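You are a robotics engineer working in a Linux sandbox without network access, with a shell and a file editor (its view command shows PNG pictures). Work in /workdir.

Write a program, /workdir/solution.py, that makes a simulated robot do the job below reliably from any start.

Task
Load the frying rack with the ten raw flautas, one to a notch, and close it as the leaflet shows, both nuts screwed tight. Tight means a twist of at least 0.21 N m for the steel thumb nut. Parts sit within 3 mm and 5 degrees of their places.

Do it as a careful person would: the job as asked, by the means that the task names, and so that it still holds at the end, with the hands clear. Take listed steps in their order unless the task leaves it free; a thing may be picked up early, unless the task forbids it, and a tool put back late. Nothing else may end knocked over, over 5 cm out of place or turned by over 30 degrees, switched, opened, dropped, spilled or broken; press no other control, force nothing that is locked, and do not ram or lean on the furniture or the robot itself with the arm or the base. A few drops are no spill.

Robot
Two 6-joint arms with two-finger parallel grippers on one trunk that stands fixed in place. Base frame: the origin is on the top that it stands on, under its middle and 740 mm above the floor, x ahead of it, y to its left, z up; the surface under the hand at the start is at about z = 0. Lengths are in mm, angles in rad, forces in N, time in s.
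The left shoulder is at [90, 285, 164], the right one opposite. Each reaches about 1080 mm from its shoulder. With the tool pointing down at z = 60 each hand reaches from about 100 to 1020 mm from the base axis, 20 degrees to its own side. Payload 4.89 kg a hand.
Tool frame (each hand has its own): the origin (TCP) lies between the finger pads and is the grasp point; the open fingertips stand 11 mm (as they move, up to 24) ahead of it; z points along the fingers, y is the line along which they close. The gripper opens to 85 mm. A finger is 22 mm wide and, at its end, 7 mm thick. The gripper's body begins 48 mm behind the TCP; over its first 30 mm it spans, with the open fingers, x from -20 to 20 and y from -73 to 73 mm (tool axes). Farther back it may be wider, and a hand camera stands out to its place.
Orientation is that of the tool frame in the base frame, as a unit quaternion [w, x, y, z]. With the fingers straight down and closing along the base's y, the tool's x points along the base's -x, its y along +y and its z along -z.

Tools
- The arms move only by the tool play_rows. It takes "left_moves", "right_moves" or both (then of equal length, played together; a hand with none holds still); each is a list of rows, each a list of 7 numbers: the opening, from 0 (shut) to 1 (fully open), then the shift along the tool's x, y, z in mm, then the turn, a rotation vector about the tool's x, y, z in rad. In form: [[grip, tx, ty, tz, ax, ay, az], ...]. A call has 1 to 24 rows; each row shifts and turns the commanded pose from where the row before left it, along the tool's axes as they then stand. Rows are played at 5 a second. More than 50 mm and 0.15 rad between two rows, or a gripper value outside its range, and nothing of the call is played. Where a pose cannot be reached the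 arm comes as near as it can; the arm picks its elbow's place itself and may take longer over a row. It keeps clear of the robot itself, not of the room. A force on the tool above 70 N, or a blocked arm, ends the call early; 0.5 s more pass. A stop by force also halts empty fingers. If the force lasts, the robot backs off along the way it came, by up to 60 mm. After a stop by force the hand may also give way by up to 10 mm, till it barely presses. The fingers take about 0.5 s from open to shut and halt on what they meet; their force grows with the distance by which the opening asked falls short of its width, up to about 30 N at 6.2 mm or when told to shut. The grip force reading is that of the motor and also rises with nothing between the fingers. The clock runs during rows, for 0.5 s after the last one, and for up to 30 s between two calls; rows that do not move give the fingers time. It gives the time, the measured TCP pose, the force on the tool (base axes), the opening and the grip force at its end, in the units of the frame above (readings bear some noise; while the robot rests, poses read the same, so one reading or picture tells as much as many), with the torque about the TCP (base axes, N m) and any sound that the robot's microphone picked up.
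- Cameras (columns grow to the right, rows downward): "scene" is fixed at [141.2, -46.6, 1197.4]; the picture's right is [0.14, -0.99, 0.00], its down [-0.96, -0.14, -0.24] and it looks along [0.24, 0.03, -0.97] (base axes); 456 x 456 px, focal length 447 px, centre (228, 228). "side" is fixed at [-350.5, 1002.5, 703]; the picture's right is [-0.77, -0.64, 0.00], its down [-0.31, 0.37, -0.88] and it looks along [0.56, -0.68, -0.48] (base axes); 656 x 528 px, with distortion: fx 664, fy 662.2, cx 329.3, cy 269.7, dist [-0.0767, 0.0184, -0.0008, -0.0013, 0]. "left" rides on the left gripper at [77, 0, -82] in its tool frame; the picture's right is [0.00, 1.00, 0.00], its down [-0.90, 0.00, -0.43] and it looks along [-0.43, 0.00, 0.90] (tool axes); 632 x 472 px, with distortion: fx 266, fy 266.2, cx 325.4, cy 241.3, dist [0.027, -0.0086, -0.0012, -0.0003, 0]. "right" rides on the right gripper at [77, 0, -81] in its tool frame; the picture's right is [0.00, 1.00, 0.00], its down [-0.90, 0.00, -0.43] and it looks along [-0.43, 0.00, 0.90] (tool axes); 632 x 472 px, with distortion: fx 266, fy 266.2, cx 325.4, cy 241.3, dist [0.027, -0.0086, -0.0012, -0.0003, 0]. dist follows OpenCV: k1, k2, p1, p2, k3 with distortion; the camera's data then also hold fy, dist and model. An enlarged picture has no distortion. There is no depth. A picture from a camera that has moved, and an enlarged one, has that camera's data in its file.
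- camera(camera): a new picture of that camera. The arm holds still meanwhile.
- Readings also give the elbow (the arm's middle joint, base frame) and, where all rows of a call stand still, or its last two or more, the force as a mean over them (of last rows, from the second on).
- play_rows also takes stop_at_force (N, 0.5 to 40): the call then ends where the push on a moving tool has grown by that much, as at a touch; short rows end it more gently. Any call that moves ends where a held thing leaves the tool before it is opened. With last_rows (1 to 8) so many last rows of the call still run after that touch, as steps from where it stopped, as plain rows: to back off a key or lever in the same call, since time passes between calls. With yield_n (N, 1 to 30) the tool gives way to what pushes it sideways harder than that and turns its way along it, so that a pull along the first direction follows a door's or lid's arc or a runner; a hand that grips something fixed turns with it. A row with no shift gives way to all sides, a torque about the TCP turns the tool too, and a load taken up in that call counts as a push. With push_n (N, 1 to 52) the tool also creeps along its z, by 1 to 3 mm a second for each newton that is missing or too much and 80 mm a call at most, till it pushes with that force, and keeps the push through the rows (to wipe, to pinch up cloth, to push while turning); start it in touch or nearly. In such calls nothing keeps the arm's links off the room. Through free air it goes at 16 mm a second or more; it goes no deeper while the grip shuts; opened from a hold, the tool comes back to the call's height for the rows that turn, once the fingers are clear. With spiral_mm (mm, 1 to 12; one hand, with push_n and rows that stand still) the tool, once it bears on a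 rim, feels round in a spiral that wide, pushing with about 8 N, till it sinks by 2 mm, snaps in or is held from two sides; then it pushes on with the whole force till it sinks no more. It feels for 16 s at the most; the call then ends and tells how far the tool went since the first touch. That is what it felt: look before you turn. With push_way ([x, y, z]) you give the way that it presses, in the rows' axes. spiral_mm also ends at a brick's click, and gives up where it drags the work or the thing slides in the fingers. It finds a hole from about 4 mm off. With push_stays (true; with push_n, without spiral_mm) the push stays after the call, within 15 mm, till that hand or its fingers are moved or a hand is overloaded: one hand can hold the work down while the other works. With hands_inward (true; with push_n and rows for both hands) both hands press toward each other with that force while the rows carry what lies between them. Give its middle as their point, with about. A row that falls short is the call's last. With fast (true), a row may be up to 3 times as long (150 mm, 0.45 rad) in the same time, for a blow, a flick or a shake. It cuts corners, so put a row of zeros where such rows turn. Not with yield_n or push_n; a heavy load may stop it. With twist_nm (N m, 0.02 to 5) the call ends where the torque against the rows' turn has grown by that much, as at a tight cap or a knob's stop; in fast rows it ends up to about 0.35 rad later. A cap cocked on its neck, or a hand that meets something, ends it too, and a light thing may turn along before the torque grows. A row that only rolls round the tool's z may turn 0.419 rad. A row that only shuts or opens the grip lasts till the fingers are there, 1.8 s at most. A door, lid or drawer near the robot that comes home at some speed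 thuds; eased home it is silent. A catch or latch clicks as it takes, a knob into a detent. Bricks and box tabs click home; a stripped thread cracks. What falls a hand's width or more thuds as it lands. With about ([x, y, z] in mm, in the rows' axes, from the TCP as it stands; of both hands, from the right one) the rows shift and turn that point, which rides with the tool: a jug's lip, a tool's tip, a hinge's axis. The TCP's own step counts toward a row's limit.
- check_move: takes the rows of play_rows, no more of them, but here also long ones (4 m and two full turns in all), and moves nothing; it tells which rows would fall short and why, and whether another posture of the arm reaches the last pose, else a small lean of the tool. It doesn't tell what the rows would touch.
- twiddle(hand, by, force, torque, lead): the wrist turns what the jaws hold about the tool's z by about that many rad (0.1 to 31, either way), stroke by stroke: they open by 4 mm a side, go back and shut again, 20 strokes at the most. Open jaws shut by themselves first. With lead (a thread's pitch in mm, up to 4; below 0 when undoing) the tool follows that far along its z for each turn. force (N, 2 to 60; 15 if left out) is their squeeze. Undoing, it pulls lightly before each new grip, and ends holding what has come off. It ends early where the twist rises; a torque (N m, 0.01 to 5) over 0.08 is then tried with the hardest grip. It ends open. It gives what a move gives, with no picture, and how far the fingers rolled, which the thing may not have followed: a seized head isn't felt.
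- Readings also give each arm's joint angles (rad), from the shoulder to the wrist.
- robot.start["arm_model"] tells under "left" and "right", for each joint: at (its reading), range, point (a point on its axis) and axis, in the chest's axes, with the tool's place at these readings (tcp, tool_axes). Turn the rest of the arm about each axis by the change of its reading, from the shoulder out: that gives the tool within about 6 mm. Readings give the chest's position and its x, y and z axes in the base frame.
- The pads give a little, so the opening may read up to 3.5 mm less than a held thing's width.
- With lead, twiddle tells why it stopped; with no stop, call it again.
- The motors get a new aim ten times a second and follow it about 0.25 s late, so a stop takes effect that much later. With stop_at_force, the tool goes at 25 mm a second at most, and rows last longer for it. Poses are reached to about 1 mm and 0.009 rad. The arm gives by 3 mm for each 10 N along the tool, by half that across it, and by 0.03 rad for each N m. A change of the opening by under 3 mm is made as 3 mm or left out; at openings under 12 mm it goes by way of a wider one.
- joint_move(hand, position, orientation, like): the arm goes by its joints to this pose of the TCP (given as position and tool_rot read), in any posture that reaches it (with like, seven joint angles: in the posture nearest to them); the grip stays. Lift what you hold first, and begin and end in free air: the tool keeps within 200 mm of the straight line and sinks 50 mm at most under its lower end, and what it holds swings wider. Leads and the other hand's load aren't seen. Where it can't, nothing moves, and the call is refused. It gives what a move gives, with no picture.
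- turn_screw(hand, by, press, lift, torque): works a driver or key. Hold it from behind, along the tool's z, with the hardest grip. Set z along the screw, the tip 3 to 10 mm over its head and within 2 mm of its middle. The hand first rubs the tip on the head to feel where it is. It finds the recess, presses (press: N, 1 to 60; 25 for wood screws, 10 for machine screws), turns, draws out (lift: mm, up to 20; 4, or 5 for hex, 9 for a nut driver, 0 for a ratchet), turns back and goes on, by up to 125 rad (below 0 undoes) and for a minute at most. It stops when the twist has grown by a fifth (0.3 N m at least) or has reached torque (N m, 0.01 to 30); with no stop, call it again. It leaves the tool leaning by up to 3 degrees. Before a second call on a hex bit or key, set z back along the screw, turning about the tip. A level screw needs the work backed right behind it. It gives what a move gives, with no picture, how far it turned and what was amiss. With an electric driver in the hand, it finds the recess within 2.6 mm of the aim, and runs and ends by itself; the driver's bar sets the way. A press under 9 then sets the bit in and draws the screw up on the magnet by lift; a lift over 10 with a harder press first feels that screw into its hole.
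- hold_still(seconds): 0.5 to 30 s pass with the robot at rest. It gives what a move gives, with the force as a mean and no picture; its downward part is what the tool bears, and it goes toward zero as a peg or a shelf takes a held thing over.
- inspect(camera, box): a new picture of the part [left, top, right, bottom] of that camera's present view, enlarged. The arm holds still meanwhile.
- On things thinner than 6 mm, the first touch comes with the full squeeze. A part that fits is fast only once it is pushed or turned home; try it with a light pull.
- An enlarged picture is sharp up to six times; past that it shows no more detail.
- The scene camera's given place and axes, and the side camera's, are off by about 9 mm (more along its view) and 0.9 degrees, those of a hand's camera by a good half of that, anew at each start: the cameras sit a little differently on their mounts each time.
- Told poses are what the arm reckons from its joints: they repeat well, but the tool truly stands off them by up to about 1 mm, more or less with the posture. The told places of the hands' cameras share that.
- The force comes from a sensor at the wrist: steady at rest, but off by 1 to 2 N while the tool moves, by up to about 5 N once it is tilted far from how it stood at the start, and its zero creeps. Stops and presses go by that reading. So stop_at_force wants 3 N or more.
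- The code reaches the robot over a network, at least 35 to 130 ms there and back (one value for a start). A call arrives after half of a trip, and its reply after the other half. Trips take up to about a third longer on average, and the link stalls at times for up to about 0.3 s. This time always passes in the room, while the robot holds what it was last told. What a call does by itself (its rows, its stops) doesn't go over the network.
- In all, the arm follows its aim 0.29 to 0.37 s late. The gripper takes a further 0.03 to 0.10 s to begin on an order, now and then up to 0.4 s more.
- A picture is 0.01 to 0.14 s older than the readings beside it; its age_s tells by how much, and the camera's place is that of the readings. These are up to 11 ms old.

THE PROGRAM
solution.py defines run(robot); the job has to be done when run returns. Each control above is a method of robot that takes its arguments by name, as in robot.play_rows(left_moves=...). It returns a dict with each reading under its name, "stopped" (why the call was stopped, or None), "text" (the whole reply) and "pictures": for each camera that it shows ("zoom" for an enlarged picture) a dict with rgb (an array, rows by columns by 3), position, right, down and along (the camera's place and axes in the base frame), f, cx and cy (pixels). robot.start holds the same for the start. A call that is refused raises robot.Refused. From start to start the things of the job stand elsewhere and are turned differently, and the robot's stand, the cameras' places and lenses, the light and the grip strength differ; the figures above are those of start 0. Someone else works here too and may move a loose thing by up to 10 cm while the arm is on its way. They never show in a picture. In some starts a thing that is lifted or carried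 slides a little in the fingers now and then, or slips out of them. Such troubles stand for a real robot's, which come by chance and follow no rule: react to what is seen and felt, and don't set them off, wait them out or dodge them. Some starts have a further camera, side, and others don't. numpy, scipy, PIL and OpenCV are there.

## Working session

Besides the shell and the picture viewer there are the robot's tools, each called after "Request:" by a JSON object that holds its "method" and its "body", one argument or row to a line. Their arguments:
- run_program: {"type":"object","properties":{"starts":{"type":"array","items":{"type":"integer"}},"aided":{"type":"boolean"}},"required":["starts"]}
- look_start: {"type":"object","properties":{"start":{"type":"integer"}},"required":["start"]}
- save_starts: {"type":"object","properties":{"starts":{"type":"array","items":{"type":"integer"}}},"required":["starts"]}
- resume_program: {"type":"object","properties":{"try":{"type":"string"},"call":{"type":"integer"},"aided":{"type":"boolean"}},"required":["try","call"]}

Start 0 reads:
t: 0.0
left_position: [601.5, 404.0, 336.8]
left_tool_rot: [0.0, 0.0, 1.0, 0.0]
left_force: [0.0, 0.0, 0.0]
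left_wrist_torque: [0.0, 0.0, 0.0]
left_width: 85.3
left_grip_force: 0.1
left_joint angles: [-0.22, 0.079, 0.0, 1.515, 1.593, 1.571, -0.22]
left_elbow: [94.1, 420.1, 588.1]
right_position: [458.2, -124.8, 403.2]
right_tool_rot: [0.001, 0.0, 1.0, 0.0]
right_force: [0.0, 0.0, 0.0]
right_wrist_torque: [0.0, 0.0, 0.0]
right_width: 85.3
right_grip_force: 0.1
right_joint angles: [0.363, -0.026, 0.0, 1.454, 1.429, 1.571, 0.363]
right_elbow: [46.9, -416.8, 589.0]
chest position: [-0.0, -0.0, 164.1]
chest axes: [[1.0, 0.0, 0.0], [0.0, 1.0, 0.0], [0.0, 0.0, 1.0]]
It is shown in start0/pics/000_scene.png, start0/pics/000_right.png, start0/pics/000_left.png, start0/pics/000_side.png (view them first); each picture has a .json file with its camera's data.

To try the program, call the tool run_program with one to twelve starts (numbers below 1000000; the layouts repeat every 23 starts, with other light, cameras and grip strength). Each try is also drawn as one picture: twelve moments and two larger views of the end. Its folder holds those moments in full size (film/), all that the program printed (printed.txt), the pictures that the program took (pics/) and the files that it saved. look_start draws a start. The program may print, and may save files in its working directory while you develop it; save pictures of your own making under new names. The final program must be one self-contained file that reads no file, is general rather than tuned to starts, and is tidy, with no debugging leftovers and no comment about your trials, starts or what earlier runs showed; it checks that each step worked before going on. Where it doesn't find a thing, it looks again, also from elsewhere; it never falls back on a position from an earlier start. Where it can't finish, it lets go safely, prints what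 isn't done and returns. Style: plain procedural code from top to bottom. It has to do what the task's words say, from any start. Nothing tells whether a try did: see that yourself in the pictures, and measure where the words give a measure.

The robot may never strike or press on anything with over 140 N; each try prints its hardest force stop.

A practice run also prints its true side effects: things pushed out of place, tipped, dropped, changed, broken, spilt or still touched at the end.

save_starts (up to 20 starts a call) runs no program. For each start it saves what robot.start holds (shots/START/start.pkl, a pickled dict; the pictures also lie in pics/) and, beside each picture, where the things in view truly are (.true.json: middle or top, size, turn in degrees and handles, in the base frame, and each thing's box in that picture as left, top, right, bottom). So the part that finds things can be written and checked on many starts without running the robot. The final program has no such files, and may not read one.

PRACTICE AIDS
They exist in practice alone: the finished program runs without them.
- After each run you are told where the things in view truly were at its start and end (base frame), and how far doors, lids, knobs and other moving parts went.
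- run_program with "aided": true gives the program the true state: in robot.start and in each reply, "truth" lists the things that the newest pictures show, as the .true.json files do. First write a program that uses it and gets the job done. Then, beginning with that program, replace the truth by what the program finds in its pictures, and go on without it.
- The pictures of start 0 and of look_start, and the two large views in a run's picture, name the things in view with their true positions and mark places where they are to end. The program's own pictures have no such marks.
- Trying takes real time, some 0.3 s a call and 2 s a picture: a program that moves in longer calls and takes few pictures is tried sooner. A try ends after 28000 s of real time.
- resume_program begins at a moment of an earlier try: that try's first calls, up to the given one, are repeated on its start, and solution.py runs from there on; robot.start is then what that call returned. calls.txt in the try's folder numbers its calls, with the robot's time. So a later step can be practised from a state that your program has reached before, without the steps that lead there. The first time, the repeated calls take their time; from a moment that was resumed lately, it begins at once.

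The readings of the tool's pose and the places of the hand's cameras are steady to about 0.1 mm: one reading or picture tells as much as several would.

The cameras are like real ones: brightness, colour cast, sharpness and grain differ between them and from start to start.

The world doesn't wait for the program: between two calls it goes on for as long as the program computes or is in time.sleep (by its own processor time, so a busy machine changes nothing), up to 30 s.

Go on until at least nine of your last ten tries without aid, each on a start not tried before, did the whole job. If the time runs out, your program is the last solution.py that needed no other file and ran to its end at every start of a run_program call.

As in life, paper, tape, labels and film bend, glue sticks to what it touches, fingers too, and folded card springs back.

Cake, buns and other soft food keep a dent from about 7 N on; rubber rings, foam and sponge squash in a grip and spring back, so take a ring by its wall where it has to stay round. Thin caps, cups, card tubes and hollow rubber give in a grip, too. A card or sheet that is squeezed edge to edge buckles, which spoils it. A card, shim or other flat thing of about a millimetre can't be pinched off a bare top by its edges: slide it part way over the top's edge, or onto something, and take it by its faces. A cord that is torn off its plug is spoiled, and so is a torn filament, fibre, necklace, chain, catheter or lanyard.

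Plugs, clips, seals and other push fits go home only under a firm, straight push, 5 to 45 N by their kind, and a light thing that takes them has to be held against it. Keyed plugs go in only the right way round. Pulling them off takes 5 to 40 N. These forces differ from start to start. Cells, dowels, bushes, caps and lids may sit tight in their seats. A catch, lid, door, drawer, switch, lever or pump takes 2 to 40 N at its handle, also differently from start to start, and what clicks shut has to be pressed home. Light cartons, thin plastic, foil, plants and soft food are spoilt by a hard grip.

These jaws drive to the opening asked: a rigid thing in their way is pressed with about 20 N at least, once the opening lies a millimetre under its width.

```bash
cd /workdir; ls -laR . | head -50; cat start0/pics/*.json; nproc; free -g; python3 -c "import cv2, numpy, scipy; print(cv2.__version__, numpy.__version__, scipy.__version__)"; python3 --version
```

```text
.:
total 16
drwxr-xr-x  4 agent agent 4096 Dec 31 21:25 .
drwxr-xr-x 22 root  root  4096 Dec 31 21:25 ..
drwxr-xr-x  2 agent agent 4096 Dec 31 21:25 pics
drwxr-xr-x  3 agent agent 4096 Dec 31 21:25 start0

./pics:
total 8
drwxr-xr-x 2 agent agent 4096 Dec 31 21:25 .
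drwxr-xr-x 4 agent agent 4096 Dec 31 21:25 ..

./start0:
total 12
drwxr-xr-x 3 agent agent 4096 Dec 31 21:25 .
drwxr-xr-x 4 agent agent 4096 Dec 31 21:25 ..
drwxr-xr-x 2 agent agent 4096 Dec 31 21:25 pics

./start0/pics:
total 1720
drwxr-xr-x 2 agent agent   4096 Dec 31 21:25 .
drwxr-xr-x 3 agent agent   4096 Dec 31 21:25 ..
-rw-r--r-- 1 agent agent    273 Jan  1  1970 000_left.json
-rw-r--r-- 1 agent agent 431086 Jan  1  1970 000_left.png
-rw-r--r-- 1 agent agent    274 Jan  1  1970 000_right.json
-rw-r--r-- 1 agent agent 461191 Jan  1  1970 000_right.png
-rw-r--r-- 1 agent agent    193 Jan  1  1970 000_scene.json
-rw-r--r-- 1 agent agent 333234 Jan  1  1970 000_scene.png
-rw-r--r-- 1 agent agent    278 Jan  1  1970 000_side.json
-rw-r--r-- 1 agent agent 500335 Jan  1  1970 000_side.png
{"position": [524.4, 403.5, 418.7], "right": [-0.0003, 1.0, -0.0009], "down": [0.9027, 0.0006, 0.4304], "along": [0.4304, -0.0007, -0.9027], "f": 266.0, "cx": 325.4, "cy": 241.3, "fy": 266.2, "dist": [0.027, -0.0086, -0.0012, -0.0003, 0], "model": "radial", "age_s": 0.029}{"position": [382.5, -125.1, 485.2], "right": [-0.0007, 1.0, -0.0004], "down": [0.9021, 0.0009, 0.4314], "along": [0.4314, -0.0001, -0.9021], "f": 266.0, "cx": 325.4, "cy": 241.3, "fy": 266.2, "dist": [0.027, -0.0086, -0.0012, -0.0003, 0], "model": "radial", "age_s": 0.052}{"position": [141.2, -46.6, 1197.4], "right": [0.1412, -0.99, 0.0], "down": [-0.9609, -0.1371, -0.2406], "along": [0.2381, 0.034, -0.9706], "f": 447.3, "cx": 228.0, "cy": 228.0, "age_s": 0.048}{"position": [-350.5, 1002.5, 703.0], "right": [-0.7697, -0.6384, 0.0], "down": [-0.3063, 0.3693, -0.8774], "along": [0.5601, -0.6753, -0.4798], "f": 664.0, "cx": 329.3, "cy": 269.7, "fy": 662.2, "dist": [-0.0767, 0.0184, -0.0008, -0.0013, 0], "model": "radial",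 "age_s": 0.036}2
               total        used        free      shared  buff/cache   available
Mem:               3           0           3           0           0           3
Swap:              0           0           0
4.12.0 2.3.5 1.16.1
Python 3.13.15
```

View /workdir/start0/pics/000_scene.png

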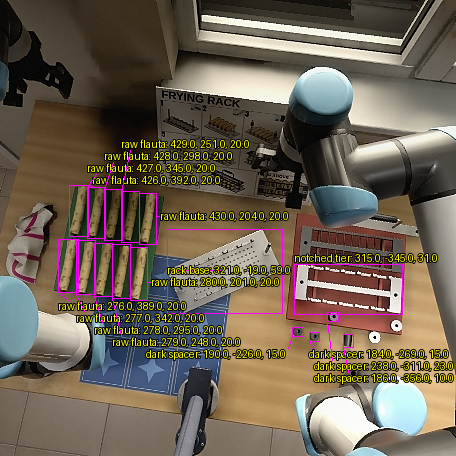

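View /workdir/start0/pics/000_right.png

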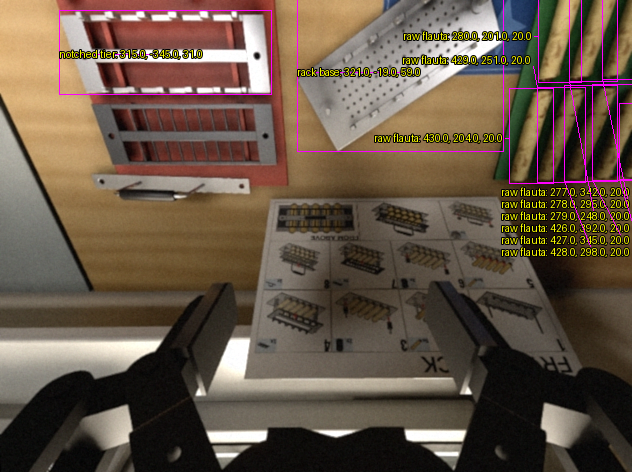

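View /workdir/start0/pics/000_left.png

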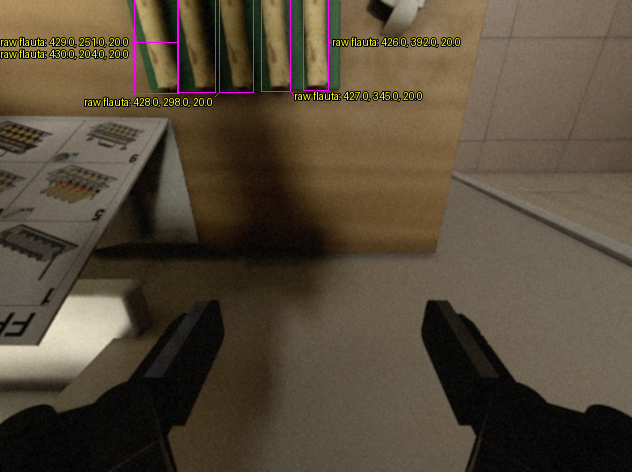

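View /workdir/start0/pics/000_side.png

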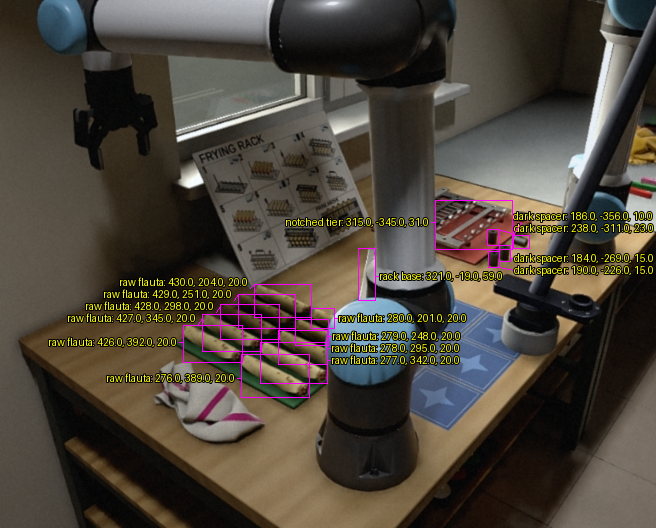

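Request:
{"method": "save_starts", "body": {
  "starts": [0,1,2,3,4,5,6,7,8,9,10,11]
}}

```text
shots/0: start.pkl, pics/000_scene.true.json, pics/000_right.true.json, pics/000_left.true.json, pics/000_side.true.json
shots/1: start.pkl, pics/000_scene.true.json, pics/000_right.true.json, pics/000_left.true.json, pics/000_side.true.json
shots/2: start.pkl, pics/000_scene.true.json, pics/000_right.true.json, pics/000_left.true.json, pics/000_side.true.json
shots/3: start.pkl, pics/000_scene.true.json, pics/000_right.true.json, pics/000_left.true.json, pics/000_side.true.json
shots/4: start.pkl, pics/000_scene.true.json, pics/000_right.true.json, pics/000_left.true.json, pics/000_side.true.json
shots/5: start.pkl, pics/000_scene.true.json, pics/000_right.true.json, pics/000_left.true.json, pics/000_side.true.json
shots/6: start.pkl, pics/000_scene.true.json, pics/000_right.true.json, pics/000_left.true.json, pics/000_side.true.json
shots/7: start.pkl, pics/000_scene.true.json, pics/000_right.true.json, pics/000_left.true.json, pics/000_side.true.json
shots/8: start.pkl, pics/000_scene.true.json, pics/000_right.true.json, pics/000_left.true.json, pics/000_side.true.json
shots/9: start.pkl, pics/000_scene.true.json, pics/000_right.true.json, pics/000_left.true.json, pics/000_side.true.json
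shots/10: start.pkl, pics/000_scene.true.json, pics/000_right.true.json, pics/000_left.true.json, pics/000_side.true.json
shots/11: start.pkl, pics/000_scene.true.json, pics/000_right.true.json, pics/000_left.true.json, pics/000_side.true.json
```

```bash
cd /workdir; ls -R shots | head -40; cat shots/0/pics/000_scene.true.json
```

```text
shots:
0
1
10
11
2
3
4
5
6
7
8
9

shots/0:
pics
start.pkl

shots/0/pics:
000_left.json
000_left.png
000_left.true.json
000_right.json
000_right.png
000_right.true.json
000_scene.json
000_scene.png
000_scene.true.json
000_side.json
000_side.png
000_side.true.json

shots/1:
pics
start.pkl

shots/1/pics:
000_left.json
000_left.png
000_left.true.json
{"time_s": 0.0, "things": [{"name": "rack base", "centre": [321.0, -19.0, 59.0], "size": [280.0, 124.0, 117.0], "yaw": 122.0, "tilt": 0, "foot_top_z": [0.0, 117.0], "box": [167, 229, 282, 313]}, {"name": "raw flauta", "centre": [276.0, 389.0, 20.0], "size": [24.0, 23.0, 132.0], "yaw": -89.0, "tilt": 90, "foot_top_z": [8.0, 31.0], "box": [58, 239, 78, 292]}, {"name": "raw flauta", "centre": [277.0, 342.0, 20.0], "size": [24.0, 23.0, 132.0], "yaw": -89.0, "tilt": 90, "foot_top_z": [8.0, 31.0], "box": [76, 240, 95, 294]}, {"name": "raw flauta", "centre": [278.0, 295.0, 20.0], "size": [24.0, 23.0, 132.0], "yaw": -89.0, "tilt": 90, "foot_top_z": [8.0, 31.0], "box": [94, 243, 112, 296]}, {"name": "raw flauta", "centre": [279.0, 248.0, 20.0], "size": [24.0, 23.0, 132.0], "yaw": -89.0, "tilt": 90, "foot_top_z": [8.0, 31.0], "box": [112, 244, 130, 298]}, {"name": "raw flauta", "centre": [280.0, 201.0, 20.0], "size": [24.0, 23.0, 132.0], "yaw": -89.0, "tilt": 90, "foot_top_z": [8.0, 31.0], "box": [130, 247, 147, 300]}, {"name": "dark spacer", "centre": [184.0, -269.0, 15.0], "size": [22.0, 22.0, 30.0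], "yaw": -94.0, "tilt": 0, "foot_top_z": [0.0, 30.0], "box": [309, 332, 319, 341]}, {"name": "dark spacer", "centre": [190.0, -226.0, 15.0], "size": [22.0, 22.0, 30.0], "yaw": -153.0, "tilt": 0, "foot_top_z": [0.0, 30.0], "box": [292, 327, 303, 336]}, {"name": "raw flauta", "centre": [426.0, 392.0, 20.0], "size": [24.0, 23.0, 132.0], "yaw": -89.0, "tilt": 90, "foot_top_z": [8.0, 31.0], "box": [69, 185, 88, 236]}, {"name": "raw flauta", "centre": [427.0, 345.0, 20.0], "size": [24.0, 23.0, 132.0], "yaw": -89.0, "tilt": 90, "foot_top_z": [8.0, 31.0], "box": [87, 187, 105, 238]}, {"name": "raw flauta", "centre": [428.0, 298.0, 20.0], "size": [24.0, 23.0, 132.0], "yaw": -89.0, "tilt": 90, "foot_top_z": [8.0, 31.0], "box": [104, 189, 122, 240]}, {"name": "raw flauta", "centre": [429.0, 251.0, 20.0], "size": [24.0, 23.0, 132.0], "yaw": -89.0, "tilt": 90, "foot_top_z": [8.0, 31.0], "box": [121, 191, 139, 242]}, {"name": "raw flauta", "centre": [430.0, 204.0, 20.0], "size": [24.0, 23.0, 132.0], "yaw": -89.0, "tilt": 90, "foot_top_z": [8.0, 31.0], "box": [139, 193, 156, 244]}, {"name": "dark spacer", "centre": [238.0, -311.0, 23.0], "size": [22.0, 22.0, 30.0], "yaw": -90.0, "tilt": 0, "foot_top_z": [8.0, 38.0], "box": [327, 312, 338, 321]}, {"name": "dark spacer", "centre": [186.0, -356.0, 10.0], "size": [22.0, 22.0, 30.0], "yaw": -92.0, "tilt": 90, "foot_top_z": [-4.0, 25.0], "box": [343, 334, 353, 347]}, {"name": "notched tier", "centre": [315.0, -345.0, 31.0], "size": [272.0, 90.0, 21.0], "yaw": -90.0, "tilt": 0, "foot_top_z": [20.0, 41.0], "box": [294, 264, 402, 314]}]}
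```

```bash
cd /workdir; python3 -c "
import pickle, json
s=pickle.load(open('shots/0/start.pkl','rb'))
for k,v in s.items():
    if k=='pictures':
        for c,p in v.items(): print(c,{kk:(vv if kk!='rgb' else vv.shape) for kk,vv in p.items()})
    else: print(k,v)
"
for i in 0 1 2 3; do echo START $i; python3 - <<E
import json,glob
seen={}
for f in glob.glob('shots/$i/pics/*.true.json'):
    d=json.load(open(f))
    for t in d['things']:
        t.pop('box'); seen[json.dumps(t)]=1
for k in sorted(seen): print(k)
E
done
```

```text
stopped None
text t: 0.0
left_position: [601.5, 404.0, 336.8]
left_tool_rot: [0.0, 0.0, 1.0, 0.0]
left_force: [0.0, 0.0, 0.0]
left_wrist_torque: [0.0, 0.0, 0.0]
left_width: 85.3
left_grip_force: 0.1
left_joint angles: [-0.22, 0.079, 0.0, 1.515, 1.593, 1.571, -0.22]
left_elbow: [94.1, 420.1, 588.1]
right_position: [458.2, -124.8, 403.2]
right_tool_rot: [0.001, 0.0, 1.0, 0.0]
right_force: [0.0, 0.0, 0.0]
right_wrist_torque: [0.0, 0.0, 0.0]
right_width: 85.3
right_grip_force: 0.1
right_joint angles: [0.363, -0.026, 0.0, 1.454, 1.429, 1.571, 0.363]
right_elbow: [46.9, -416.8, 589.0]
chest position: [-0.0, -0.0, 164.1]
chest axes: [[1.0, 0.0, 0.0], [0.0, 1.0, 0.0], [0.0, 0.0, 1.0]]
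t 0.0
left_position [601.5, 404.0, 336.8]
left_tool_rot [0.0, 0.0, 1.0, 0.0]
left_force [0.0, 0.0, 0.0]
left_wrist_torque [0.0, 0.0, 0.0]
left_width 85.3
left_grip_force 0.1
left_joint angles [-0.22, 0.079, 0.0, 1.515, 1.593, 1.571, -0.22]
left_elbow [94.1, 420.1, 588.1]
right_position [458.2, -124.8, 403.2]
right_tool_rot [0.001, 0.0, 1.0, 0.0]
right_force [0.0, 0.0, 0.0]
right_wrist_torque [0.0, 0.0, 0.0]
right_width 85.3
right_grip_force 0.1
right_joint angles [0.363, -0.026, 0.0, 1.454, 1.429, 1.571, 0.363]
right_elbow [46.9, -416.8, 589.0]
chest position [-0.0, -0.0, 164.1]
chest axes [[1.0, 0.0, 0.0], [0.0, 1.0, 0.0], [0.0, 0.0, 1.0]]
scene {'position': array([ 141.2,  -46.6, 1197.4]), 'right': array([ 0.1412, -0.99  ,  0.    ]), 'down': array([-0.9609, -0.1371, -0.2406]), 'along': array([ 0.2381,  0.034 , -0.9706]), 'f': 447.3, 'cx': 228.0, 'cy': 228.0, 'age_s': 0.048, 'rgb': (456, 456, 3)}
right {'position': array([ 382.5, -125.1,  485.2]), 'right': array([-7.e-04,  1.e+00, -4.e-04]), 'down': array([9.021e-01, 9.000e-04, 4.314e-01]), 'along': array([ 4.314e-01, -1.000e-04, -9.021e-01]), 'f': 266.0, 'cx': 325.4, 'cy': 241.3, 'fy': 266.2, 'dist': array([ 0.027 , -0.0086, -0.0012, -0.0003,  0.    ]), 'model': 'radial', 'age_s': 0.052, 'rgb': (472, 632, 3)}
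left {'position': array([524.4, 403.5, 418.7]), 'right': array([-3.e-04,  1.e+00, -9.e-04]), 'down': array([9.027e-01, 6.000e-04, 4.304e-01]), 'along': array([ 4.304e-01, -7.000e-04, -9.027e-01]), 'f': 266.0, 'cx': 325.4, 'cy': 241.3, 'fy': 266.2, 'dist': array([ 0.027 , -0.0086, -0.0012, -0.0003,  0.    ]), 'model': 'radial', 'age_s': 0.029, 'rgb': (472, 632, 3)}
side {'position': array([-350.5, 1002.5,  703. ]), 'right': array([-0.7697, -0.6384,  0.    ]), 'down': array([-0.3063,  0.3693, -0.8774]), 'along': array([ 0.5601, -0.6753, -0.4798]), 'f': 664.0, 'cx': 329.3, 'cy': 269.7, 'fy': 662.2, 'dist': array([-0.0767,  0.0184, -0.0008, -0.0013,  0.    ]), 'model': 'radial', 'age_s': 0.036, 'rgb': (528, 656, 3)}
arm_model {'left': {'at': [-0.22026, 0.07784, 0.0, 1.51529, 1.59366, 1.5708, -0.22026], 'range': [[-2.96706, 2.96706], [-1.65806, 1.95477], [0.0, 0.0], [0.03491, 2.86234], [-1.15192, 4.76475], [-2.96706, 2.96706], [-3.05433, 3.05433]], 'point': [[60.0, 420.0, 0.0], [90.1, 285.3, 0.0], [90.1, 285.3, 0.0], [93.8, 420.4, 423.7], [476.2, 506.0, 415.0], [504.0, 382.1, 415.0], [601.6, 403.9, 315.0]], 'axis': [[0.0, 0.0, -1.0], [-0.2184, 0.9759, 0.0], [0.0, 0.0, 0.0], [-0.2184, 0.9759, 0.0], [0.2184, -0.9759, 0.0], [0.9759, 0.2184, 0.0004], [-0.0004, -0.0001, 1.0]], 'slides': [False, False, False, False, False, False, False], 'tcp': [601.7, 403.9, 173.0], 'tool_axes': [[-1.0, 0.0, -0.0004], [0.0, 1.0, 0.0001], [0.0004, 0.0001, -1.0]]}, 'right': {'at': [0.3639, -0.02618, 0.0, 1.45316, 1.42873, 1.57062, 0.3632], 'range': [[-2.96706, 2.96706], [-1.65806, 1.95477], [0.0, 0.0], [0.03491, 2.86234], [-1.15192, 4.76475], [-2.96706, 2.96706], [-3.05433, 3.05433]], 'point': [[60.0, -420.0, 0.0], [10.9, -291.0, 0.0], [10.9, -291.0, 0.0], [47.1, -417.4, 424.9], [409.6, -279.3, 481.1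], [364.4, -160.7, 481.1], [458.0, -125.0, 381.2]], 'axis': [[0.0, 0.0, 1.0], [-0.3559, 0.9345, 0.0], [0.0, 0.0, 0.0], [-0.3559, 0.9345, 0.0], [0.3559, -0.9345, 0.0], [-0.9345, -0.3559, -0.0017], [0.0016, 0.0007, -1.0]], 'slides': [False, False, False, False, False, False, False], 'tcp': [458.3, -124.9, 239.2], 'tool_axes': [[-1.0, -0.0006, -0.0016], [-0.0006, 1.0, 0.0007], [0.0016, 0.0007, -1.0]]}}
START 0
START 1
START 2
START 3Traceback (most recent call last):
  File "<stdin>", line 6, in <module>
KeyError: 'box'
Traceback (most recent call last):
  File "<stdin>", line 6, in <module>
KeyError: 'box'
Traceback (most recent call last):
  File "<stdin>", line 6, in <module>
KeyError: 'box'
Traceback (most recent call last):
  File "<stdin>", line 6, in <module>
KeyError: 'box'
```

```bash
cd /workdir; mkdir -p v; python3 -c "
import cv2, numpy as np
ims=[cv2.imread(f'shots/{i}/pics/000_scene.png') for i in range(12)]
print([i.shape for i in ims])
ims=[cv2.resize(i,(456,456)) for i in ims]
cv2.imwrite('v/m0.png',np.vstack([np.hstack(ims[0:3]),np.hstack(ims[3:6])]))
cv2.imwrite('v/m1.png',np.vstack([np.hstack(ims[6:9]),np.hstack(ims[9:12])]))
"
```

```text
[(456, 456, 3), (456, 456, 3), (456, 456, 3), (456, 456, 3), (456, 456, 3), (456, 456, 3), (456, 456, 3), (456, 456, 3), (456, 456, 3), (456, 456, 3), (456, 456, 3), (456, 456, 3)]
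```

View /workdir/v/m0.png

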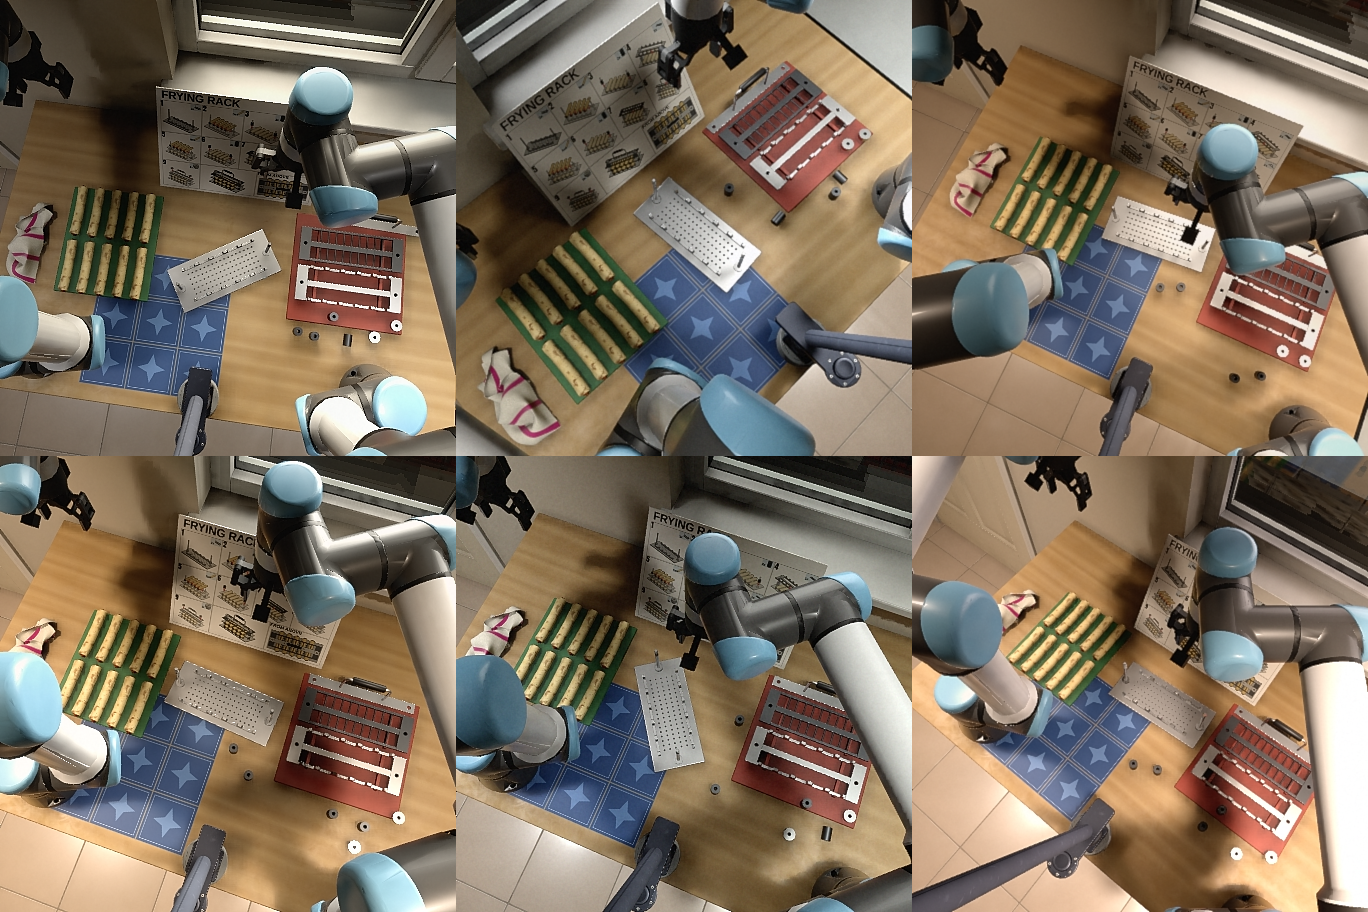

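View /workdir/v/m1.png

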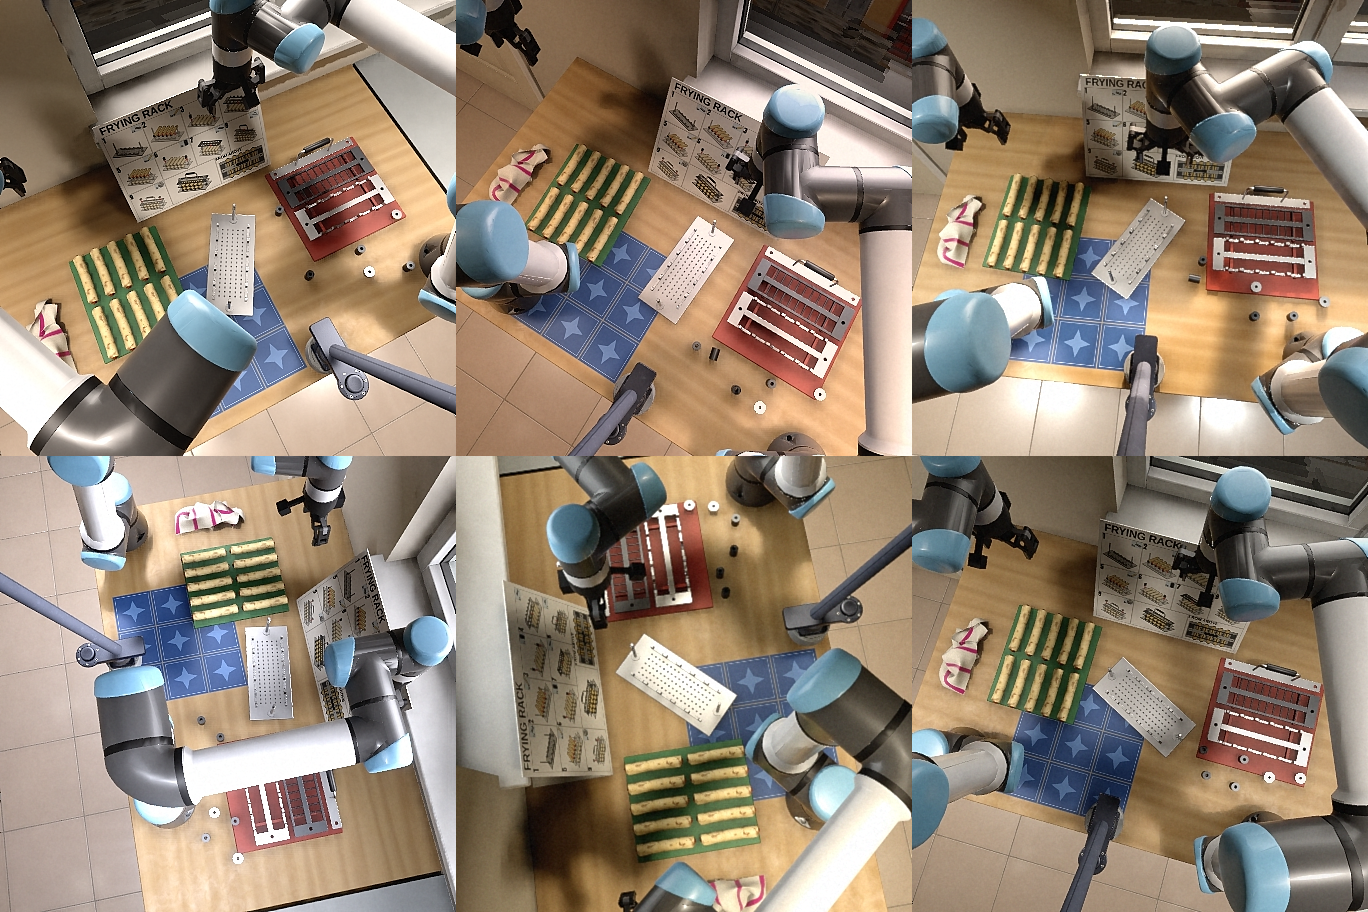

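Request:
{"method": "save_starts", "body": {
  "starts": [12,13,14,15,16,17,18,19,20,21,22,23,24,25]
}}

```text
shots/12: start.pkl, pics/000_scene.true.json, pics/000_right.true.json, pics/000_left.true.json, pics/000_side.true.json
shots/13: start.pkl, pics/000_scene.true.json, pics/000_right.true.json, pics/000_left.true.json, pics/000_side.true.json
shots/14: start.pkl, pics/000_scene.true.json, pics/000_right.true.json, pics/000_left.true.json, pics/000_side.true.json
shots/15: start.pkl, pics/000_scene.true.json, pics/000_right.true.json, pics/000_left.true.json, pics/000_side.true.json
shots/16: start.pkl, pics/000_scene.true.json, pics/000_right.true.json, pics/000_left.true.json, pics/000_side.true.json
shots/17: start.pkl, pics/000_scene.true.json, pics/000_right.true.json, pics/000_left.true.json, pics/000_side.true.json
shots/18: start.pkl, pics/000_scene.true.json, pics/000_right.true.json, pics/000_left.true.json, pics/000_side.true.json
shots/19: start.pkl, pics/000_scene.true.json, pics/000_right.true.json, pics/000_left.true.json, pics/000_side.true.json
shots/20: start.pkl, pics/000_scene.true.json, pics/000_right.true.json, pics/000_left.true.json, pics/000_side.true.json
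shots/21: start.pkl, pics/000_scene.true.json, pics/000_right.true.json, pics/000_left.true.json, pics/000_side.true.json
shots/22: start.pkl, pics/000_scene.true.json, pics/000_right.true.json, pics/000_left.true.json, pics/000_side.true.json
shots/23: start.pkl, pics/000_scene.true.json, pics/000_right.true.json, pics/000_left.true.json, pics/000_side.true.json
shots/24: start.pkl, pics/000_scene.true.json, pics/000_right.true.json, pics/000_left.true.json, pics/000_side.true.json
shots/25: start.pkl, pics/000_scene.true.json, pics/000_right.true.json, pics/000_left.true.json, pics/000_side.true.json
```

```bash
cd /workdir; cat > truth.py <<'E'
import json,glob,sys
def things(i):
    seen={}
    for f in sorted(glob.glob(f'/workdir/shots/{i}/pics/*.true.json')):
        d=json.load(open(f))
        for t in d['things']:
            t.pop('box',None); seen[json.dumps(t)]=t
    return [seen[k] for k in sorted(seen)]
if __name__=='__main__':
    for i in sys.argv[1:]:
        print('START',i)
        for t in things(i): print(t)
E
python3 truth.py 0 1 2; cat shots/0/pics/000_right.true.json | head -c 1500
```

```text
START 0
{'name': 'dark spacer', 'centre': [184.0, -269.0, 15.0], 'size': [22.0, 22.0, 30.0], 'yaw': -94.0, 'tilt': 0, 'foot_top_z': [0.0, 30.0]}
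{'name': 'dark spacer', 'centre': [186.0, -356.0, 10.0], 'size': [22.0, 22.0, 30.0], 'yaw': -92.0, 'tilt': 90, 'foot_top_z': [-4.0, 25.0]}
{'name': 'dark spacer', 'centre': [190.0, -226.0, 15.0], 'size': [22.0, 22.0, 30.0], 'yaw': -153.0, 'tilt': 0, 'foot_top_z': [0.0, 30.0]}
{'name': 'dark spacer', 'centre': [238.0, -311.0, 23.0], 'size': [22.0, 22.0, 30.0], 'yaw': -90.0, 'tilt': 0, 'foot_top_z': [8.0, 38.0]}
{'name': 'notched tier', 'centre': [315.0, -345.0, 31.0], 'size': [272.0, 90.0, 21.0], 'yaw': -90.0, 'tilt': 0, 'foot_top_z': [20.0, 41.0]}
{'name': 'rack base', 'centre': [321.0, -19.0, 59.0], 'size': [280.0, 124.0, 117.0], 'yaw': 122.0, 'tilt': 0, 'foot_top_z': [0.0, 117.0]}
{'name': 'raw flauta', 'centre': [276.0, 389.0, 20.0], 'size': [24.0, 23.0, 132.0], 'yaw': -89.0, 'tilt': 90, 'foot_top_z': [8.0, 31.0]}
{'name': 'raw flauta', 'centre': [277.0, 342.0, 20.0], 'size': [24.0, 23.0, 132.0], 'yaw': -89.0, 'tilt': 90, 'foot_top_z': [8.0, 31.0]}
{'name': 'raw flauta', 'centre': [278.0, 295.0, 20.0], 'size': [24.0, 23.0, 132.0], 'yaw': -89.0, 'tilt': 90, 'foot_top_z': [8.0, 31.0]}
{'name': 'raw flauta', 'centre': [279.0, 248.0, 20.0], 'size': [24.0, 23.0, 132.0], 'yaw': -89.0, 'tilt': 90, 'foot_top_z': [8.0, 31.0]}
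{'name': 'raw flauta', 'centre': [280.0, 201.0, 20.0], 'size': [24.0, 23.0, 132.0], 'yaw': -89.0, 'tilt': 90, 'foot_top_z': [8.0, 31.0]}
{'name': 'raw flauta', 'centre': [426.0, 392.0, 20.0], 'size': [24.0, 23.0, 132.0], 'yaw': -89.0, 'tilt': 90, 'foot_top_z': [8.0, 31.0]}
{'name': 'raw flauta', 'centre': [427.0, 345.0, 20.0], 'size': [24.0, 23.0, 132.0], 'yaw': -89.0, 'tilt': 90, 'foot_top_z': [8.0, 31.0]}
{'name': 'raw flauta', 'centre': [428.0, 298.0, 20.0], 'size': [24.0, 23.0, 132.0], 'yaw': -89.0, 'tilt': 90, 'foot_top_z': [8.0, 31.0]}
{'name': 'raw flauta', 'centre': [429.0, 251.0, 20.0], 'size': [24.0, 23.0, 132.0], 'yaw': -89.0, 'tilt': 90, 'foot_top_z': [8.0, 31.0]}
{'name': 'raw flauta', 'centre': [430.0, 204.0, 20.0], 'size': [24.0, 23.0, 132.0], 'yaw': -89.0, 'tilt': 90, 'foot_top_z': [8.0, 31.0]}
START 1
{'name': 'dark spacer', 'centre': [176.0, -302.0, 15.0], 'size': [22.0, 22.0, 30.0], 'yaw': 50.0, 'tilt': 0, 'foot_top_z': [0.0, 30.0]}
{'name': 'dark spacer', 'centre': [195.0, -345.0, 10.0], 'size': [22.0, 22.0, 30.0], 'yaw': 88.0, 'tilt': 90, 'foot_top_z': [-4.0, 25.0]}
{'name': 'dark spacer', 'centre': [223.0, -166.0, 10.0], 'size': [22.0, 22.0, 30.0], 'yaw': -174.0, 'tilt': 90, 'foot_top_z': [-4.0, 25.0]}
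{'name': 'dark spacer', 'centre': [350.0, -132.0, 15.0], 'size': [22.0, 22.0, 30.0], 'yaw': -37.0, 'tilt': 0, 'foot_top_z': [0.0, 30.0]}
{'name': 'notched tier', 'centre': [315.0, -345.0, 31.0], 'size': [272.0, 90.0, 21.0], 'yaw': -90.0, 'tilt': 0, 'foot_top_z': [20.0, 41.0]}
{'name': 'rack base', 'centre': [327.0, -8.0, 59.0], 'size': [280.0, 124.0, 117.0], 'yaw': -174.0, 'tilt': 0, 'foot_top_z': [0.0, 117.0]}
{'name': 'raw flauta', 'centre': [292.0, 204.0, 20.0], 'size': [24.0, 23.0, 132.0], 'yaw': -91.0, 'tilt': 90, 'foot_top_z': [8.0, 31.0]}
{'name': 'raw flauta', 'centre': [292.0, 251.0, 20.0], 'size': [24.0, 23.0, 132.0], 'yaw': -91.0, 'tilt': 90, 'foot_top_z': [8.0, 31.0]}
{'name': 'raw flauta', 'centre': [293.0, 297.0, 20.0], 'size': [24.0, 23.0, 132.0], 'yaw': -91.0, 'tilt': 90, 'foot_top_z': [8.0, 31.0]}
{'name': 'raw flauta', 'centre': [294.0, 344.0, 20.0], 'size': [24.0, 23.0, 132.0], 'yaw': -91.0, 'tilt': 90, 'foot_top_z': [8.0, 31.0]}
{'name': 'raw flauta', 'centre': [295.0, 391.0, 20.0], 'size': [24.0, 23.0, 132.0], 'yaw': -91.0, 'tilt': 90, 'foot_top_z': [8.0, 31.0]}
{'name': 'raw flauta', 'centre': [442.0, 201.0, 20.0], 'size': [24.0, 23.0, 132.0], 'yaw': -91.0, 'tilt': 90, 'foot_top_z': [8.0, 31.0]}
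{'name': 'raw flauta', 'centre': [442.0, 248.0, 20.0], 'size': [24.0, 23.0, 132.0], 'yaw': -91.0, 'tilt': 90, 'foot_top_z': [8.0, 31.0]}
{'name': 'raw flauta', 'centre': [443.0, 295.0, 20.0], 'size': [24.0, 23.0, 132.0], 'yaw': -91.0, 'tilt': 90, 'foot_top_z': [8.0, 31.0]}
{'name': 'raw flauta', 'centre': [444.0, 342.0, 20.0], 'size': [24.0, 23.0, 132.0], 'yaw': -91.0, 'tilt': 90, 'foot_top_z': [8.0, 31.0]}
{'name': 'raw flauta', 'centre': [445.0, 389.0, 20.0], 'size': [24.0, 23.0, 132.0], 'yaw': -91.0, 'tilt': 90, 'foot_top_z': [8.0, 31.0]}
START 2
{'name': 'dark spacer', 'centre': [124.0, -222.0, 15.0], 'size': [22.0, 22.0, 30.0], 'yaw': -160.0, 'tilt': 0, 'foot_top_z': [0.0, 30.0]}
{'name': 'dark spacer', 'centre': [155.0, -278.0, 15.0], 'size': [22.0, 22.0, 30.0], 'yaw': -51.0, 'tilt': 0, 'foot_top_z': [0.0, 30.0]}
{'name': 'dark spacer', 'centre': [252.0, 32.0, 15.0], 'size': [22.0, 22.0, 30.0], 'yaw': -171.0, 'tilt': 0, 'foot_top_z': [0.0, 30.0]}
{'name': 'dark spacer', 'centre': [275.0, -16.0, 15.0], 'size': [22.0, 22.0, 30.0], 'yaw': 134.0, 'tilt': 0, 'foot_top_z': [0.0, 30.0]}
{'name': 'notched tier', 'centre': [308.0, -235.0, 31.0], 'size': [272.0, 90.0, 21.0], 'yaw': -90.0, 'tilt': 0, 'foot_top_z': [20.0, 41.0]}
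{'name': 'rack base', 'centre': [383.0, 93.0, 59.0], 'size': [280.0, 124.0, 117.0], 'yaw': -85.0, 'tilt': 0, 'foot_top_z': [0.0, 117.0]}
{'name': 'raw flauta', 'centre': [281.0, 294.0, 20.0], 'size': [24.0, 23.0, 132.0], 'yaw': -91.0, 'tilt': 90, 'foot_top_z': [8.0, 31.0]}
{'name': 'raw flauta', 'centre': [281.0, 341.0, 20.0], 'size': [24.0, 23.0, 132.0], 'yaw': -91.0, 'tilt': 90, 'foot_top_z': [8.0, 31.0]}
{'name': 'raw flauta', 'centre': [282.0, 388.0, 20.0], 'size': [24.0, 23.0, 132.0], 'yaw': -91.0, 'tilt': 90, 'foot_top_z': [8.0, 31.0]}
{'name': 'raw flauta', 'centre': [283.0, 435.0, 20.0], 'size': [24.0, 23.0, 132.0], 'yaw': -91.0, 'tilt': 90, 'foot_top_z': [8.0, 31.0]}
{'name': 'raw flauta', 'centre': [284.0, 482.0, 20.0], 'size': [24.0, 23.0, 132.0], 'yaw': -91.0, 'tilt': 90, 'foot_top_z': [8.0, 31.0]}
{'name': 'raw flauta', 'centre': [431.0, 292.0, 20.0], 'size': [24.0, 23.0, 132.0], 'yaw': -91.0, 'tilt': 90, 'foot_top_z': [8.0, 31.0]}
{'name': 'raw flauta', 'centre': [431.0, 339.0, 20.0], 'size': [24.0, 23.0, 132.0], 'yaw': -91.0, 'tilt': 90, 'foot_top_z': [8.0, 31.0]}
{'name': 'raw flauta', 'centre': [432.0, 386.0, 20.0], 'size': [24.0, 23.0, 132.0], 'yaw': -91.0, 'tilt': 90, 'foot_top_z': [8.0, 31.0]}
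{'name': 'raw flauta', 'centre': [433.0, 433.0, 20.0], 'size': [24.0, 23.0, 132.0], 'yaw': -91.0, 'tilt': 90, 'foot_top_z': [8.0, 31.0]}
{'name': 'raw flauta', 'centre': [434.0, 480.0, 20.0], 'size': [24.0, 23.0, 132.0], 'yaw': -91.0, 'tilt': 90, 'foot_top_z': [8.0, 31.0]}
{"time_s": 0.0, "things": [{"name": "rack base", "centre": [321.0, -19.0, 59.0], "size": [280.0, 124.0, 117.0], "yaw": 122.0, "tilt": 0, "foot_top_z": [0.0, 117.0], "box": [297, -3, 503, 151]}, {"name": "raw flauta", "centre": [276.0, 389.0, 20.0], "size": [24.0, 23.0, 132.0], "yaw": -89.0, "tilt": 90, "foot_top_z": [8.0, 31.0]}, {"name": "raw flauta", "centre": [277.0, 342.0, 20.0], "size": [24.0, 23.0, 132.0], "yaw": -89.0, "tilt": 90, "foot_top_z": [8.0, 31.0], "box": [633, 27, 652, 78]}, {"name": "raw flauta", "centre": [278.0, 295.0, 20.0], "size": [24.0, 23.0, 132.0], "yaw": -89.0, "tilt": 90, "foot_top_z": [8.0, 31.0], "box": [602, -4, 652, 79]}, {"name": "raw flauta", "centre": [279.0, 248.0, 20.0], "size": [24.0, 23.0, 132.0], "yaw": -89.0, "tilt": 90, "foot_top_z": [8.0, 31.0], "box": [569, -4, 617, 81]}, {"name": "raw flauta", "centre": [280.0, 201.0, 20.0], "size": [24.0, 23.0, 132.0], "yaw": -89.0, "tilt": 90, "foot_top_z": [8.0, 31.0], "box": [538, -4, 581, 82]}, {"name": "dark spacer", "centre": [184.0, -269.0, 15.0], "size": [22.0, 22.0, 30.0], "yaw": -94.0, "tilt": 0, "foot_top_z": [0.0, 30.0]}, {"name": "dark spacer", "centre": [190.0, -226.0, 15.0], "size": [22.0, 22.0, 30.0], "yaw": -153.0, "tilt": 0, "foot_top_z": [0.0, 30.0]}, {"name": "raw flauta", "centre": [426.0, 392.0, 20.0], "size": [24.0, 23.0, 132.0], "yaw": -89.0, "tilt": 90, "foot_top_z": [8.0, 31.0], "box": [619, 103, 652, 179]}, {"name": "raw flauta", "centre": [427.0, 345.0, 20.0], "size": [
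```

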